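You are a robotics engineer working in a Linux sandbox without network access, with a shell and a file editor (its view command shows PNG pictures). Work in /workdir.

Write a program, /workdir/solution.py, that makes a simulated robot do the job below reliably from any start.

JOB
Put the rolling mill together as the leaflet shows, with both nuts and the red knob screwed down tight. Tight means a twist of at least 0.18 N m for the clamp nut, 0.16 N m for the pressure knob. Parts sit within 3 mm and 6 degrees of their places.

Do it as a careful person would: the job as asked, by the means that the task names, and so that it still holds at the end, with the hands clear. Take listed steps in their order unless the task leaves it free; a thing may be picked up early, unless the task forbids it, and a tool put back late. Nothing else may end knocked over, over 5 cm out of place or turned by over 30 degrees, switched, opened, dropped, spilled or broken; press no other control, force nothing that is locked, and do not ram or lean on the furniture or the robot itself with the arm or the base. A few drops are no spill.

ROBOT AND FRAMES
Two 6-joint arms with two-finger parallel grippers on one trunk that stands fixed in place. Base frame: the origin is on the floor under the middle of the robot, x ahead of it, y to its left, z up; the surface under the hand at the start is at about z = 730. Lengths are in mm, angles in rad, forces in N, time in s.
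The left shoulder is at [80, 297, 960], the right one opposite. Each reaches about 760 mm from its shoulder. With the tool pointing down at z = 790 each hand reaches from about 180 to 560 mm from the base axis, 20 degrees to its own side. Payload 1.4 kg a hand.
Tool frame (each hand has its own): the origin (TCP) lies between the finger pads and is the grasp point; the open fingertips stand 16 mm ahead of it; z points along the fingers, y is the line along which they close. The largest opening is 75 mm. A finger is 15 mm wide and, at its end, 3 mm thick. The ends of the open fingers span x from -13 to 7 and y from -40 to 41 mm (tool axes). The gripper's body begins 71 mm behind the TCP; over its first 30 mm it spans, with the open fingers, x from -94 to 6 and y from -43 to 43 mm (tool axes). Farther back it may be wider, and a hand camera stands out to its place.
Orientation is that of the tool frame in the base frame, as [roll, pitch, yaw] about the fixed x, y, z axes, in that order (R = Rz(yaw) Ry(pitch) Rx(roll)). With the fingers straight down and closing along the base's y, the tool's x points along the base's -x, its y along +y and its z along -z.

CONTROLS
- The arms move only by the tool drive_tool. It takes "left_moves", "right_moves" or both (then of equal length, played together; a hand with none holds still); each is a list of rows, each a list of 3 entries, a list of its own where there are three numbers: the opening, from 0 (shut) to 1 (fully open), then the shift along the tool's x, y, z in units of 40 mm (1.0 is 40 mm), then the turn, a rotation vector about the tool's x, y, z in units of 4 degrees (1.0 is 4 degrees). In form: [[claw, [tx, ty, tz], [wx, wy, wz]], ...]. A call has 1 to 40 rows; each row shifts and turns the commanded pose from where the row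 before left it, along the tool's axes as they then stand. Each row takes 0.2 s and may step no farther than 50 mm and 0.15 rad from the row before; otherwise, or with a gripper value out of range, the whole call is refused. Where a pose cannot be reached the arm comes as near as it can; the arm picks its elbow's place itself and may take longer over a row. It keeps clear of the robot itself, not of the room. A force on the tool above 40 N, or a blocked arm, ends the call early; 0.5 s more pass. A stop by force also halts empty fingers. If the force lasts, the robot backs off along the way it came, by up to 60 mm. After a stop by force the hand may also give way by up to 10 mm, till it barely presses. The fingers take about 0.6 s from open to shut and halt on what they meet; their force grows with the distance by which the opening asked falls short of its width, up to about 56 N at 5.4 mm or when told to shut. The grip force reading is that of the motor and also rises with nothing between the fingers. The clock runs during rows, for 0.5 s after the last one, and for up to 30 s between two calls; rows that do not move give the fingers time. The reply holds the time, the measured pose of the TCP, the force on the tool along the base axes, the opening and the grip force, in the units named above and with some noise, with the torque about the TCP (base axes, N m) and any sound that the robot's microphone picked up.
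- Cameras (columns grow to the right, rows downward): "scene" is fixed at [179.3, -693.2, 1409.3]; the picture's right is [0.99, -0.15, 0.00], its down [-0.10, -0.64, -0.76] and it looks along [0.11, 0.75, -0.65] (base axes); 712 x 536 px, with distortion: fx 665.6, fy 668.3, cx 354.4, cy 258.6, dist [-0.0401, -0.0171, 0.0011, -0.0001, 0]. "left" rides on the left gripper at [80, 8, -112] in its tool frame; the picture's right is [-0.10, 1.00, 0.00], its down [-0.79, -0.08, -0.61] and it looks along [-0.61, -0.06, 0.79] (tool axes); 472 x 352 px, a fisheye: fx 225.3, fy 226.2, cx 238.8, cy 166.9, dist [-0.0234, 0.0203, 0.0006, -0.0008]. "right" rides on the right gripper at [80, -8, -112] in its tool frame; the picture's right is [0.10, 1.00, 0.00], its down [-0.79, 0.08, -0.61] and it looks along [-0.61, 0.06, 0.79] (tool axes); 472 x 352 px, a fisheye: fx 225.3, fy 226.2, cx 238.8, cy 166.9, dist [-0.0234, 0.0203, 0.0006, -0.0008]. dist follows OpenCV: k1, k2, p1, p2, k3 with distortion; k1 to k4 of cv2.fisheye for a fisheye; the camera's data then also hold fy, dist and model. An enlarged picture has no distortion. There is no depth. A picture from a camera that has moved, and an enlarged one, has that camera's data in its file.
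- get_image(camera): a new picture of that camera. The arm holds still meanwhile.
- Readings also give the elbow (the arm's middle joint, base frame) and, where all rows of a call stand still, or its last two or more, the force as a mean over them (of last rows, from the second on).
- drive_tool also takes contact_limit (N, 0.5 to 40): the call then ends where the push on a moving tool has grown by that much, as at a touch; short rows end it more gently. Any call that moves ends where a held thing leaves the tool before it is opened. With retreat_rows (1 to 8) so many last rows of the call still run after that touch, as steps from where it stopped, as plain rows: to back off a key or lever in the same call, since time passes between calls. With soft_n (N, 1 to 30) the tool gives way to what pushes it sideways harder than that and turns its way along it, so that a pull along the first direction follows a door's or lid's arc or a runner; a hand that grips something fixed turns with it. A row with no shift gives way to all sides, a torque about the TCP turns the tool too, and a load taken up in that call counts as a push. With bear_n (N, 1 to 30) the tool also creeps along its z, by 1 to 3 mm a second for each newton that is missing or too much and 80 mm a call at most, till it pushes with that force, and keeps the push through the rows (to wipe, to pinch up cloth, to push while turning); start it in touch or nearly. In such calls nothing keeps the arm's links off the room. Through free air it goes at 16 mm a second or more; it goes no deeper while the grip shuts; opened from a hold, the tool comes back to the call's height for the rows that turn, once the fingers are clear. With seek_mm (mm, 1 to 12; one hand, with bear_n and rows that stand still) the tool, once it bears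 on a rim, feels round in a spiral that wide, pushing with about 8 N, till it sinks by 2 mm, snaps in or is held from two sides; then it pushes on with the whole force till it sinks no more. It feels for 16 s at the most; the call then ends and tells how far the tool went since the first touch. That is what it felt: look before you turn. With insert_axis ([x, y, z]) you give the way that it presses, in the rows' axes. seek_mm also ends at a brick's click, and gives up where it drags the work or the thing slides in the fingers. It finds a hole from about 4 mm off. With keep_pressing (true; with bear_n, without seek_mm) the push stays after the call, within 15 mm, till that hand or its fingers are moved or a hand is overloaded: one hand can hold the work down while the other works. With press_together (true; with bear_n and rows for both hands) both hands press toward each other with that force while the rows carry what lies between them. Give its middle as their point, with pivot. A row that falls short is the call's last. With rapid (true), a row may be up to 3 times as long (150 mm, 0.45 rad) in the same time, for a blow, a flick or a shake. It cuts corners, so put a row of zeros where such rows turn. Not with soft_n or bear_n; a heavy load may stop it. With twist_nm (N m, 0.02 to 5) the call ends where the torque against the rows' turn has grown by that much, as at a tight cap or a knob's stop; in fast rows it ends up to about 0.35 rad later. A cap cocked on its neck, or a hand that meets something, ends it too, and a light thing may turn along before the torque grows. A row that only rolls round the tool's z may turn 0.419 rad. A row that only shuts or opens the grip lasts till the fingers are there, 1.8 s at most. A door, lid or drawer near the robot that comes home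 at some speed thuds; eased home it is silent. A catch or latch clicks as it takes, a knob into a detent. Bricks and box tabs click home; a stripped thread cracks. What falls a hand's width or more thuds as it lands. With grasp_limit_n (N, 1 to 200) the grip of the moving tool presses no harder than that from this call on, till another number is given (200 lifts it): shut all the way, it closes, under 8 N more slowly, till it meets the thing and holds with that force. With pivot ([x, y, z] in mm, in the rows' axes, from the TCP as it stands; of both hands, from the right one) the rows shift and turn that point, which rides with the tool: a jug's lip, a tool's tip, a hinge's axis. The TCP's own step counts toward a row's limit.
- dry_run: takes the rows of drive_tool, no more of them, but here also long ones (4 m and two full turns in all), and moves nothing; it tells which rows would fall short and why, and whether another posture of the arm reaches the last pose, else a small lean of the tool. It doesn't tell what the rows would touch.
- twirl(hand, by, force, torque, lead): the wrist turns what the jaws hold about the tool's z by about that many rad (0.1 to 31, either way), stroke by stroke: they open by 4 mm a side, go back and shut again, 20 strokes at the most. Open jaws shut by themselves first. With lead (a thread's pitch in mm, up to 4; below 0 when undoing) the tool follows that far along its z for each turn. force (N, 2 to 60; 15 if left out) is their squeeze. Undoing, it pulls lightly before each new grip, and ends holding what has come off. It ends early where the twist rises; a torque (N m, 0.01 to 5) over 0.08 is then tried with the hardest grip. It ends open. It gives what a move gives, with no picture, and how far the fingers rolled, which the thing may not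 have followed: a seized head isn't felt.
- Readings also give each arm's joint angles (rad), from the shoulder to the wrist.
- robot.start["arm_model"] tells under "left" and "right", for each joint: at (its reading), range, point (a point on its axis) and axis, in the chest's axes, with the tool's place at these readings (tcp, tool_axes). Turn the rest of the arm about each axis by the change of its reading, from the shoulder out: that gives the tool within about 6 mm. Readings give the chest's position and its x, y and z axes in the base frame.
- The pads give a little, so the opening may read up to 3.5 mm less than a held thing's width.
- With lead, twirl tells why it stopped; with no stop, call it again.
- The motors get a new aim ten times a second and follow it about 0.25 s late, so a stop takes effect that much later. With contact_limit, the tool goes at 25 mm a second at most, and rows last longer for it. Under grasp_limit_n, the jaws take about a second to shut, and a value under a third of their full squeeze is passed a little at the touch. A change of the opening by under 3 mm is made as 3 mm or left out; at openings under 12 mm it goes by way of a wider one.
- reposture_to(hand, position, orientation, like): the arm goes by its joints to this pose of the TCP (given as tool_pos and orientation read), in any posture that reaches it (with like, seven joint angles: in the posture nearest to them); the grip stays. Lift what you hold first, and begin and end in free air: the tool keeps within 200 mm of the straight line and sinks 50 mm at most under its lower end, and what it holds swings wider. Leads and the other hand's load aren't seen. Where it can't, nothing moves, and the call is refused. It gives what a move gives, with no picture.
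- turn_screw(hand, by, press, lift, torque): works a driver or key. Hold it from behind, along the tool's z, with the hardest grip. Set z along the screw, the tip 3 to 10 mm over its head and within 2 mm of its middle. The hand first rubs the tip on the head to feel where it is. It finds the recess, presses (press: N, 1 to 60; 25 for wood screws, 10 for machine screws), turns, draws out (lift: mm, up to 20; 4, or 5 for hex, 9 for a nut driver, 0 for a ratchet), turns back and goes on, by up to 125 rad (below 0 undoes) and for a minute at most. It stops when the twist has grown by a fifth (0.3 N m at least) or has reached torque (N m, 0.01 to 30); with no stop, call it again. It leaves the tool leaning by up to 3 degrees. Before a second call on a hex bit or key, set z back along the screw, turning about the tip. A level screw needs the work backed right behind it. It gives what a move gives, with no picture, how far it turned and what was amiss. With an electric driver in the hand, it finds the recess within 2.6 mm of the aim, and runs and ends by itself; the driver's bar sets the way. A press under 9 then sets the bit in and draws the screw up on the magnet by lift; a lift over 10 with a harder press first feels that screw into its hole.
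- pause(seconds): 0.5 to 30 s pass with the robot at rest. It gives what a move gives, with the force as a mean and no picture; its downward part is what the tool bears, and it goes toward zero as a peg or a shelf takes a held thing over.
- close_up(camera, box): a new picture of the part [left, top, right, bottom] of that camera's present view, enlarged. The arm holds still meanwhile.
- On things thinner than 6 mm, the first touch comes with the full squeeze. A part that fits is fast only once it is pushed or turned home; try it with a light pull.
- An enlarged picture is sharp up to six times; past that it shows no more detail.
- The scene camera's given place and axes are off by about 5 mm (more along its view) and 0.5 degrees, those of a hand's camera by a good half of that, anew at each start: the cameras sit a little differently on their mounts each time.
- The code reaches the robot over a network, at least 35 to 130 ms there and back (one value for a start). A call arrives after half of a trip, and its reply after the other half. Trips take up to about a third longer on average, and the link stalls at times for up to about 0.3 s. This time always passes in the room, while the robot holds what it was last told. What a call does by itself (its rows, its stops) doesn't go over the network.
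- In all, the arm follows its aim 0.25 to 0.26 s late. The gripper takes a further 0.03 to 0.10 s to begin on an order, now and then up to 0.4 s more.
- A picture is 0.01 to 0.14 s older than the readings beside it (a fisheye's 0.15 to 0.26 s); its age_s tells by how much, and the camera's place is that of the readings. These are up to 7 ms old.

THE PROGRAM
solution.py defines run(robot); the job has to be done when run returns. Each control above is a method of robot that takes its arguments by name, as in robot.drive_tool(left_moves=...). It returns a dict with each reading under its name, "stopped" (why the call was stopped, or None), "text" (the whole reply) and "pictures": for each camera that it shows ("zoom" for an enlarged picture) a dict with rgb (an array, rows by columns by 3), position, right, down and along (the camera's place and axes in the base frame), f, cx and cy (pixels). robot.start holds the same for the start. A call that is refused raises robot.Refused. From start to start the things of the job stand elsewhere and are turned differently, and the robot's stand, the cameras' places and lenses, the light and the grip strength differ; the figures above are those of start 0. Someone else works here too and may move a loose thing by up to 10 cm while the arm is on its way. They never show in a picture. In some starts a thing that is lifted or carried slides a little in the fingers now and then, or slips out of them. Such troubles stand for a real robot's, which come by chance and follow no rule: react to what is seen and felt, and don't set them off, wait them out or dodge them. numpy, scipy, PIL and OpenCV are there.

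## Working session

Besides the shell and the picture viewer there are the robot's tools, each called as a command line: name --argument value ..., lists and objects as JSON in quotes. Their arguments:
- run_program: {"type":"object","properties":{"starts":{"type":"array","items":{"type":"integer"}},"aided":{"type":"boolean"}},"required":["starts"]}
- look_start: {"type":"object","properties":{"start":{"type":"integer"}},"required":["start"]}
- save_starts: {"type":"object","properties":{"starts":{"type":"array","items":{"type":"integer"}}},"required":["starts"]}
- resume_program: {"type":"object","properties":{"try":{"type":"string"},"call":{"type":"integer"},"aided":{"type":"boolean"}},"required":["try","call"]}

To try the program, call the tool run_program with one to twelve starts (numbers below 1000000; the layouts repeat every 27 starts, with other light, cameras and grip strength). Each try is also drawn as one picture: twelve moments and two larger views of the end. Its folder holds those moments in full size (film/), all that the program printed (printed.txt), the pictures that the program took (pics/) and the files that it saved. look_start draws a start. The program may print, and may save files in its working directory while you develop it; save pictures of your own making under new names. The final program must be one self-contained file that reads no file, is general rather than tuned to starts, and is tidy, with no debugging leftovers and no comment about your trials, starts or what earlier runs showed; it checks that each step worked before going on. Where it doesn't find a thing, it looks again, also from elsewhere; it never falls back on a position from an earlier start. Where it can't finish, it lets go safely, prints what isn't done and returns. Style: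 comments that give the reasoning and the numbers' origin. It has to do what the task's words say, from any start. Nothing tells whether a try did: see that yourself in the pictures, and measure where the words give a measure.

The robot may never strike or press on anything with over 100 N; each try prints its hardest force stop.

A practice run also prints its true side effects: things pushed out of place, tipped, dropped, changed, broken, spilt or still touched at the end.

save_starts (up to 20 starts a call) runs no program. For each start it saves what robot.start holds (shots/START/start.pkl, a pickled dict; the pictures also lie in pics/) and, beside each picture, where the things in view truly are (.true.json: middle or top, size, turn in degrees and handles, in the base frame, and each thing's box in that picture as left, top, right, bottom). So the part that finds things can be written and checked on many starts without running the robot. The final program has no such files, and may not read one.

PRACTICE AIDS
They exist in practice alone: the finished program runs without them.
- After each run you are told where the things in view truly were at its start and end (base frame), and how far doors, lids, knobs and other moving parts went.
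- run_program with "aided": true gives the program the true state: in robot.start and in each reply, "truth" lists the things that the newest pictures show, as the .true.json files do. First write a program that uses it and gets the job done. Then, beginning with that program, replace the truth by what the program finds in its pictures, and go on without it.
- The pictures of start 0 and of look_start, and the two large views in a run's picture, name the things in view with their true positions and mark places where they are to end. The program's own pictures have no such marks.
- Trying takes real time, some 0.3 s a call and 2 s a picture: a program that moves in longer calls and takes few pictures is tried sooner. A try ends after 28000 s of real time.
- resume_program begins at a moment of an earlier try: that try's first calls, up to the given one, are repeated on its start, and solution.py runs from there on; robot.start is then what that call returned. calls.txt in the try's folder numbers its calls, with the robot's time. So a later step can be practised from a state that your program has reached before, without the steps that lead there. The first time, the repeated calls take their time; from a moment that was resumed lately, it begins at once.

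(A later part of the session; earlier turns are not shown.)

```bash
cd /workdir && cat src/g_shop.py; cat dev/build.py
```

```text
# ----------------------------------------------------------------------------------------------
# The workplace: both arms, what is known to be where, and how to get a look at it.
# The world's origin is the mill frame's, so every sight of the frame also calibrates an arm.
# ----------------------------------------------------------------------------------------------

OPEN_FINGERS = Shape(finger_pieces(1, FULL_OPENING) + finger_pieces(-1, FULL_OPENING))
# The middle of the band that a hand camera sees past its own fingers, in tool axes.
CLEAR_SIGHT = rot_y(-14) @ Z
# Hands travel above this, in case a part lies where none was seen.
LOW_THINGS = Shape([box(-205, 600, -540, 590, -60, 28)], step=500)


def calibrate(arm):
    """Joint offsets and base pose that best explain where the arm's camera saw the frame from."""
    q, seen = np.array([s[0] for s in arm.sightings]), [s[1] for s in arm.sightings]

    def base(x):
        return shifted(turned(arm.rough_base, rot(x[9:]), np.zeros(3)), x[6:9])

    def misfit(x):
        cameras = base(x) @ forward(q + x[:6], arm.side)[0] @ arm.mount
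        # What the model leaves over is about 1 mm and 0.25 degrees.
        errors = np.array([offset(a, b) for a, b in zip(cameras, seen)]) / np.repeat([1.0, 0.0044], 3)
        return np.r_[errors.ravel(), x / [0.01, 0.02, 0.02, 0.04, 0.04, 0.05, 30, 30, 5, 0.008, 0.008, 0.08]]

    x = least_squares(misfit, arm.solution, loss='soft_l1', f_scale=2, x_scale='jac').x
    arm.solution, arm.offsets, arm.base, arm.usual_base = x, x[:6], base(x), base(x)


def sight_frame(view, expected, doubt):
    """Match and pose of the frame, up to doubt mm off.  Its many parallel edges trap a fit, so that starts over often."""
    rng, best, steady = np.random.default_rng(0), (0.0, expected), 0
    for k in range(50):
        shove = rng.normal(size=6) * np.repeat([doubt / 3.5, doubt / 1200], 3) * min(k, 1)
        for T in slide_into_place(FRAME, nudged(best[1] if k % 3 else expected, shove), view, doubt, rolls=range(-6, 7, 2)):
            T = fit(FRAME, T, [view], stiffness(30, 8), (6, 5, 4, 3, 2, 1, 0.5))[0]
            match = edge_match(FRAME, T, view)[0]
            steady = 0 if match > best[0] + 0.02 else steady + (match > best[0] - 0.02)
            best = max(best, (match, T), key=lambda found: found[0])
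        if best[0] > 0.5 and steady >= 2:
            break
    return best


def viewpoints(arm, target, distances, slant=20.0):
    """Joint angles from which the camera sees a point past the fingers, with the direction of each sight
    and a cost that favours the first distance, the given slant (degrees) and room in the joints."""
    sights = [rot_z(a) @ rot_y(t) for t in (8, 20, 32, 44, 56) for a in range(0, 360, 20)]
    axes = np.array([S @ DOWN @ rot_z(r) @ swing(CLEAR_SIGHT, Z) for S in sights for r in range(0, 360, 20)])
    sight = axes @ CLEAR_SIGHT
    found = []
    for rank, distance in enumerate(distances):
        T = np.tile(np.eye(4), (len(axes), 1, 1))
        T[:, :3, :3], T[:, :3, 3] = axes, target - distance * sight - axes @ arm.mount[:3, 3]
        q = arm.reach(T)
        ok = joint_room(q) > 0.06
        cost = rank + abs(np.degrees(np.arccos(-sight[:, 2])) - slant) / 15 + 0.1 / np.maximum(joint_room(q), 0.06)
        found.append((q[ok], sight[ok], cost[ok]))
    return [np.concatenate(column) for column in zip(*found)]


class Part:
    """A part as it was last seen.  sure: from close by.  grip: its pose in the tool frame while it is held."""

    def __init__(self, kind, T, sure=False):
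        self.kind, self.T, self.sure, self.grip, self.seat = kind, T, sure, None, None
        self.spin, self.lodged = np.eye(4), None

    def way_out(self):
        """Straight up, unless it got stuck on its way into a seat: then the rest of that way."""
        if self.lodged is None:
            return LIFT
        way = self.lodged.way + self.lodged.T[:3, 3] - self.T[:3, 3]
        return way[way @ unit(self.lodged.way[0]) > 3] if way[0] @ unit(self.lodged.way[0]) > 3 else LIFT

    def refit(self, view, T, prior, reach, tries=()):
        """Its pose near T by a view, with match and edge length.  A round part's spin only matters for
        finding its teeth or lobes again, so it is kept apart from the pose that the hand goes by."""
        found, match, length = follow_up(view, self.kind.shape, T @ self.spin, prior, reach, [U @ self.spin for U in tries])
        note('fit', view, [(self.kind.shape, found)], match, length, offset(self.kind.nearest(found, T), T))
        T = self.kind.nearest(found, T)
        self.spin = inv(T) @ found
        return T, match, length


class Shop:
    def __init__(self, robot):
        self.robot = robot
        self.arms = left, right = Arm(robot, 'left'), Arm(robot, 'right')
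        left.partner, right.partner = right, left
        self.parts, self.scenery, self.hunches = [], [], []

    def things(self, without=()):
        return self.scenery + [(p.kind.shape, p.T) for p in self.parts if p.grip is None and p not in without]

    def obstacles(self, arm, without=(), alone=False, extra=()):
        """All that the arm must keep off; alone leaves out the other arm, which can be moved away."""
        # Fingertips may come closer to the ground than to other things: its height is sure, and a touch is harmless.
        things = [(shape, shifted(T, -2 * Z) if shape in (TABLE, MAT) else T) for shape, T in self.things(without)]
        things += [(BENCH, arm.base), *extra]
        if alone:
            return Obstacles(things)
        other = arm.partner
        centres, radii = other.link_balls(other.q)
        hand = apply(other.tool(), [(-44, 0, -70), (-10, 0, -10), (30, 0, -120), (84, 0, -118), (-44, 0, -130)])
        return Obstacles(things, (np.vstack([centres, hand]), np.r_[radii, 85, 52, 35, 32, 45]))

    def back_out(self, arm):
        """Leaves a cramped place by the way that was kept for that."""
        while arm.way_out:
            arm.follow(arm.line(arm.way_out.pop(0), 7, partly=True), 0 if arm.way_out else 3)

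    def travel(self, arm, goal, opening=None):
        """Moves an arm, and what it holds, to joint angles by a free way; an empty hand may change its opening on it."""
        self.back_out(arm)
        arm.regain_aim()
        arm.base = arm.usual_base
        load = None if arm.held is None else apply(arm.held.grip, arm.held.kind.shape.skin)
        obstacles = self.obstacles(arm, extra=[(LOW_THINGS, HERE)])

        def clearance(q, opening=opening or arm.opening):
            return obstacles.arm_clearance(arm, q, opening, load, cap=60)

        out = runway(arm, arm.q, lambda q: clearance(q, arm.opening))
        back = runway(arm, goal, clearance)[::-1]
        way = find_way(out[-1], back[0], clearance)
        if opening:
            # The fingers keep still until they are in the open, or they could close on what they have just let go.
            if len(out) > 1:
                arm.follow(out[1:], 0)
            arm.asked_opening, out = opening, []
        arm.follow(np.vstack([*out[1:], paced(way, 45 if load is None else 32), *back[1:], goal]))

    def park(self, arm):
        """Folds an arm up over its own end of the bench."""
        home = np.array([0.25 * arm.side, -0.35, 1.35, 1.35, 0, 0])
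        if joint_distance(arm.q, home) > 40:
            self.travel(arm, home)

    def go_see(self, arm, target, distances, slant=20.0, unlike=(), part=None):
        """Takes an arm to a good place for seeing a point; unlike lists sight directions to keep away from."""
        q, sight, cost = viewpoints(arm, target, distances, slant)
        cost += joint_distance(q, arm.q) / 500
        for direction in unlike:
            cost += 4 * np.exp(-np.arccos(np.clip(sight @ direction, -1, 1)) / 0.35)
        obstacles = self.obstacles(arm)
        blockers = [thing for thing in self.things([part]) if thing[0] not in (TABLE, MAT)] + [(BENCH, arm.base)]
        points = None if part is None else apply(part.T, part.kind.shape.skin[::len(part.kind.shape.skin) // 30])
        best = (np.inf, None)
        for k in np.argsort(cost)[:600]:
            if cost[k] >= best[0]:
                break
            eye, hidden = arm.camera(q[k])[:3, 3], 0
            if points is not None:
                hidden = np.any([s.hides(apply(inv(T), eye), apply(inv(T), points)) for s, T in blockers], 0).mean()
            if cost[k] + 12 * hidden < best[0] and obstacles.arm_clearance(arm, q[k], arm.opening) >= 28:
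                best = (cost[k] + 12 * hidden, k)
        if best[1] is None:
            raise Setback(f'the {arm.name} camera cannot get a sight there')
        self.travel(arm, q[best[1]])
        return sight[best[1]]

    # -- getting one's bearings

    def get_bearings(self):
        """Finds the frame, then each camera's place on its hand and each arm's true joint angles."""
        for arm in self.arms:
            arm.base = arm.usual_base = pose(p=[0, 0, -730 + TABLE_Z])
        # Until things have been seen, all the table is taken to be piled as high as the frame.
        self.scenery = [(Shape([box(170, 1000, -900, 900, -60, 150), box(590, 1000, -900, 900, 150, 260)], step=900), HERE)]
        for arm in self.arms[::-1]:
            self.park(arm)
        base = inv(self.find_frame()) @ self.arms[0].base
        unseen = Shape([box(-205, 260, -540, 590, TABLE_Z, 115), prism([(205, 0), (355, 265), (460, 0)], -290, 290)], step=900)
        self.scenery = [(TABLE, HERE), (MAT, HERE), (WALL, HERE), (FRAME, HERE), (unseen, HERE)]
        for k, arm in enumerate(self.arms):
            for waiting in self.arms[k:]:
                waiting.base = waiting.usual_base = waiting.rough_base = base
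            self.calibrate_arm(arm)
            self.park(arm)
            base = arm.base

    def find_frame(self):
        """The frame is the largest green thing; its edges tell it from the bridge plate and the leaflet."""
        for x, y in ((420, 60), (420, -160), (420, 280), (540, 60), (300, 60)):
            arm = self.arms[y < 0]
            target = np.array([x, y, 0.0])
            self.go_see(arm, target, (480, 420), slant=25)
            view = arm.look(target + box(-170, 170, -220, 220, 0, 0))
            _, _, stats, middles = cv2.connectedComponentsWithStats(grown(view.greens(), 1).astype(np.uint8))
            best = (0.5, None)
            for k in 1 + np.argsort(-stats[1:, cv2.CC_STAT_AREA])[:3]:
                centre = view.on_level(middles[k], 35)
                if stats[k, cv2.CC_STAT_AREA] < 3000 * view.scale(centre) ** 2:
                    continue
                tries = [fit(FRAME, T, [view], stiffness(20, 5), (5, 3, 2, 1))[0] for yaw in range(-40, 41, 4)
                         for T in slide_into_place(FRAME, pose(rot_z(yaw), centre - [0, 0, 35]), view, 45)]
                rough = max(tries, key=lambda T: edge_match(FRAME, T, view)[0], default=pose(p=centre))
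                best = max(best, sight_frame(view, rough, 60), key=lambda found: found[0])
                if best[1] is not None:
                    break
            self.park(arm)
            if best[1] is not None:
                R = best[1][:3, :3]
                return pose(swing(R[:, 2], Z) @ R, best[1][:3, 3] * [1, 1, 0])
        raise Setback('the frame of the mill was not found')

    def calibrate_arm(self, arm):
        """Looks at the frame in eight postures as unlike each other as can be, and at its own fingers."""
        q, _, cost = viewpoints(arm, np.array([0, -10, 55]), (330, 390, 280), slant=25)
        obstacles, used, fingers = self.obstacles(arm), [], []
        arm.sightings, arm.solution = [], np.zeros(12)
        while len(arm.sightings) < 8:
            if len(used) == 16:
                raise Setback(f'the {arm.name} camera cannot make out the frame')
            novelty = np.min([norm((q - u) * [2, 1, 1, 1, 1, 0.6], axis=1) for u in used], 0) if used else 0
            # The readings may be 3 cm off at first, hence the wide berth.
            k = next(k for k in np.argsort(0.1 * cost - novelty) if obstacles.arm_clearance(arm, q[k], 75, cap=50) >= 50)
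            used.append(q[k])
            self.travel(arm, q[k])
            if len(fingers) < 4:
                view = arm.look(apply(arm.tool(), box(-30, 10, -62, 62, -45, 22)))
                view.T, view.blockers = arm.given_mount, [(GRIPPER_BODY, HERE)]
                fingers.append(view)
                guess = slide_into_place(OPEN_FINGERS, HERE, view, 7)[0] if len(fingers) == 1 else guess
                guess = fit(OPEN_FINGERS, guess, fingers, stiffness(3, 0.3), (3, 2, 1, 0.5), expected=HERE, limit=800)[0]
                arm.mount = inv(guess) @ arm.given_mount
            doubt = max(25, 70 - 15 * len(arm.sightings))
            view = arm.look(FRAME.hull + np.sign(FRAME.hull - FRAME.middle) * doubt / 3)
            match, T = sight_frame(view, HERE, doubt)
            note('cal', view, [(FRAME, T)], match, offset(T, HERE))
            if match > 0.5:
                arm.sightings.append((view.q, inv(T) @ view.T))
                calibrate(arm)

    # -- finding parts

    def loose(self):
        return [part for part in self.parts if part.seat is None and part.grip is None]

    def unseated_kinds(self):
        kinds = list(KIT)
        for part in self.parts:
            if part not in self.loose():
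                kinds.remove(part.kind)
        return kinds

    def landmarks(self, parts):
        return [thing for thing in self.scenery if thing[0] is LEAFLET] + [(part.kind.shape, part.T) for part in parts]

    def survey(self, slant=20):
        """Looks over the whole table with both cameras, and notes what was seen but not made out as hunches."""
        views = []
        for arm, rows in zip(self.arms, ((425, 255, 85), (-425, -255, -85))):
            self.park(arm.partner)
            for k, y in enumerate(rows):
                for x in (-100, 30, 160)[::-1 if k % 2 else 1]:
                    with contextlib.suppress(Setback):
                        self.go_see(arm, np.array([x, y, 0.0]), (380, 430, 330), slant)
                        views.append(arm.look(lathe([(145, 10)], at=(x, y, 0))))
                        register(views[-1])
        if not self.landmarks([]):
            self.scenery = [(TABLE, HERE), (MAT, HERE), (WALL, HERE), (FRAME, HERE), (LEAFLET, find_leaflet(views))]
        seated = [part for part in self.parts if part.seat]
        self.parts = seated + [Part(guess.kind, grounded(guess.kind.shape, guess.T))
                               for guess in search(views, self.unseated_kinds(), self.landmarks(seated))]
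        for view in views:
            weigh_pixels(view, self.landmarks(self.parts))
        self.hunches = [(colour, place) for colour in ('red', 'yellow', 'green', 'grey') for place in likely_places(views, colour)]
        return views

    def inspect(self, spot, radius, suspect=None):
        """Looks closely at a spot from two sides, and replaces what was believed to lie there by what does."""
        arms = sorted(self.arms, key=lambda arm: norm(apply(inv(arm.base), spot)[:2] - [60, 300 * arm.side]))
        region, views = lathe([(radius, -8), (0.7 * radius, 0.7 * radius)], at=spot, sides=8), []
        others = [part for part in self.parts if part is not suspect and part.grip is None]
        for arm in arms:
            sights = []
            with contextlib.suppress(Setback):
                self.park(arm.partner)
                while len(views) < 2:
                    sights.append(self.go_see(arm, spot, np.array([170, 220, 270, 330]) + 1.2 * radius, 28, sights, suspect))
                    views.append(arm.look(region))
                    register(views[-1])
            if len(views) == 2:
                break
        if not views:
            raise Setback('no camera can get a sight of the place')
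        settled = [part for part in others if part.seat or norm(part.T[:3, 3] - spot) > radius]
        for view in views:
            view.blockers += [(FRAME, HERE)] + self.landmarks([part for part in settled if part.seat])
        found = search(views, self.unseated_kinds(), self.landmarks(settled), lambda place: norm((place - spot)[:2]) < radius,
                       [part for part in self.loose() if part not in settled])
        found = [refine(guess, views) for guess in found if min(coverage(v, guess.kind.shape, guess.T) for v in views) > 0.6]
        found = winners([guess for guess in found if guess.match > telling_match(guess.kind)], self.unseated_kinds())
        # A part is sure if it shows whole, and large enough.
        found = [Part(kind, grounded(kind.shape, T), norm((T[:3, 3] - spot)[:2]) - 8 < radius - kind.shape.radius < 70)
                 for kind, T, *_ in found]
        self.parts = [part for part in self.parts if part is not suspect and (
            part not in self.loose() or all(overlap(part, new) < 0.45 for new in found))] + found
        self.hunches = [hunch for hunch in self.hunches if norm((hunch[1] - spot)[:2]) > 0.7 * radius]
        return views, found
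import sys,glob,re
text=''.join(open(f).read() for f in sorted(glob.glob('/workdir/src/*.py')))
if len(sys.argv)>1: text+='\n\n'+open(f'/workdir/dev/{sys.argv[1]}.py').read().replace('__CFG__',open('/workdir/dev/cfg.json').read().strip())
else:
    text=text.replace('def note(*words):\n    pass\n\n\n','')
    text=re.sub(r"^ *note\('.*\n",'',text,flags=re.M)
open('/workdir/solution.py','w').write(text);compile(text,'solution.py','exec');print(text.count('\n'),'lines')
```

```bash
cd /workdir && python dev/build.py && awk '{l=length($0); if(l>120)a++; if(l>125)b++; if(l>130)c++; if(l>140)d++} END{print a,b,c,d}' solution.py; python -m pyflakes solution.py 2>&1 | head -3; python - <<'E'
import ast,re,collections
s=open('/workdir/solution.py').read();t=ast.parse(s)
names=collections.Counter(n.id for n in ast.walk(t) if isinstance(n,ast.Name) and isinstance(n.ctx,ast.Load))
attrs=collections.Counter(n.attr for n in ast.walk(t) if isinstance(n,ast.Attribute) and isinstance(n.ctx,ast.Load))
calls=collections.Counter(n.func.attr for n in ast.walk(t) if isinstance(n,ast.Call) and isinstance(n.func,ast.Attribute))
for n in ast.walk(t):
    if isinstance(n,ast.FunctionDef):
        if not names[n.name] and not calls[n.name]: print('uncalled def',n.name,attrs[n.name])
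        loads={x.id for x in ast.walk(n) if isinstance(x,ast.Name) and isinstance(x.ctx,ast.Load)}
        st={x.id for x in ast.walk(n) if isinstance(x,ast.Name) and isinstance(x.ctx,ast.Store)}|{a.arg for a in n.args.args}
        u=st-loads-{'_','self'}
        if u: print('unused in',n.name,u)
    if isinstance(n,ast.Attribute) and isinstance(n.ctx,ast.Store) and not attrs[n.attr]: print('unused attr',n.attr)
for n in t.body:
    if isinstance(n,ast.Assign):
        for x in ast.walk(n):
            if isinstance(x,ast.Name) and isinstance(x.ctx,ast.Store) and not names[x.id]: print('unused global',x.id)
E
```

```text
2456 lines
46 18 7 1
python3.13: No module named pyflakes
uncalled def run 0
uncalled def slopes 4
uncalled def crests 1
uncalled def get_bearings 1
uncalled def withdraw 1
```

```bash
cd /workdir && grep -n "\.blockers(" src/*.py; awk 'length($0)>120 && !/^ *note\(/{print FILENAME":"FNR": "$0}' src/*.py | sed 's#src/##; s#:  *#: #' | cut -c1-75
```

```text
a_geom.py:219: total = np.cumsum(self.length[index] * np.where(outline, 1, 
b_view.py:8: return pose(nearest_rotation(np.array([picture['right'], pictu
c_parts.py:81: pieces = [lathe([(11.13, -3.44), (12.09, -2.48), (12.09, 6.6
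c_parts.py:155: REST = Kind('feed rest', rest_shape(), 'grey', 130, (-Z, Z,
c_parts.py:162: NUT.pitch, KNOB.pitch, TURNS = 1.0, 1.5, 6.2      # mm a tu
d_robot.py:77: cuts = [box(x0, x1, side * (y0 + opening / 2), side * (y1 + 
d_robot.py:149: the arm's foot and upper arm.  It reckons with a stouter gr
d_robot.py:262: return self.lens['f'] * np.arctan2(sideways, x[:, 2:]) * x[
f_find.py:11: FRAME.lines + [(loop + BRIDGE_HEIGHT * Z, normal) for loop, n
f_find.py:165: seen = np.array([[edge_match(kind.shape, as_seen(kind.shape,
f_find.py:176: rows.append((match, length + 1e-6, (match - CHANCE) * length
f_find.py:179: return Guess(kind, T, match, gain.sum() / np.maximum(shown, 
f_find.py:221: plain = [guess for k, guess in enumerate(ranked) if guess.pl
f_plan.py:28: for R in (axes @ rot_y(angle) @ flip for angle in np.arange(0
f_plan.py:43: # A broad patch near the part's middle keeps it from swivelli
f_plan.py:55: lowest = near @ (up @ R)[::2] + (GRIPPER_CORNERS @ (up @ R)).
f_plan.py:83: seeds = np.argwhere([(joint_room(arm.reach(T @ tools)) > 0) &
f_plan.py:111: def __init__(self, kind, T, arms, obstacles, grips, failures
f_plan.py:127: shift, turn = norm(tools[:, :3, 3] - failed[:3, 3], axis=1),
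f_plan.py:235: while (key := (k, stops[i].cost[k, :, grip].argmin(), grip))
g_shop.py:33: """Match and pose of the frame, up to doubt mm off.  Its many
g_shop.py:37: for T in slide_into_place(FRAME, nudged(best[1] if k % 3 else
g_shop.py:81: found, match, length = follow_up(view, self.kind.shape, T @ s
g_shop.py:116: """Moves an arm, and what it holds, to joint angles by a fre
g_shop.py:172: self.scenery = [(Shape([box(170, 1000, -900, 900, -60, 150),
g_shop.py:176: unseen = Shape([box(-205, 260, -540, 590, TABLE_Z, 115), pri
g_shop.py:220: k = next(k for k in np.argsort(0.1 * cost - novelty) if obst
g_shop.py:228: guess = fit(OPEN_FINGERS, guess, fingers, stiffness(3, 0.3),
g_shop.py:271: self.hunches = [(colour, place) for colour in ('red', 'yello
g_shop.py:284: sights.append(self.go_see(arm, spot, np.array([170, 220, 270
g_shop.py:294: found = search(views, self.unseated_kinds(), self.landmarks(
g_shop.py:296: found = [refine(guess, views) for guess in found if min(cove
h_work.py:40: self.check_on(min(known, key=lambda part: (self.route(part, s
h_work.py:101: poses += self.free_poses(part, rests, keep_off if seat else 
h_work.py:104: # Near the ground the hand can tilt through 75 degrees only,
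h_work.py:161: T, match, length = part.refit(self.look_at(arm, part, part.T
h_work.py:176: for turns, degrees in ((swivels, [3, 8, 3]), (itertools.prod
h_work.py:199: tries = [shifted(turned(HERE, rot(roll * sight), eye), depth
h_work.py:208: """Corrects the open hand's place by sight until it is withi
h_work.py:215: if attempt == 2 or norm(miss) > 20:     # friction leaves it
h_work.py:306: """The part may have given way in the fingers, so only a sig
h_work.py:339: corners = [corner for corner in stop.way[::-1] if not move.s
h_work.py:366: """The arm, and its holds in clockwise order, for a long str
h_work.py:372: low, high = (arm.reach(shifted(part.seat.T, height * Z) @ ho
h_work.py:483: obstacles = [self.obstacles(arm, self.loose(), True, [(s.kin
h_work.py:490: late = [part for part in self.loose() if norm(part.T[:3, 3])
```

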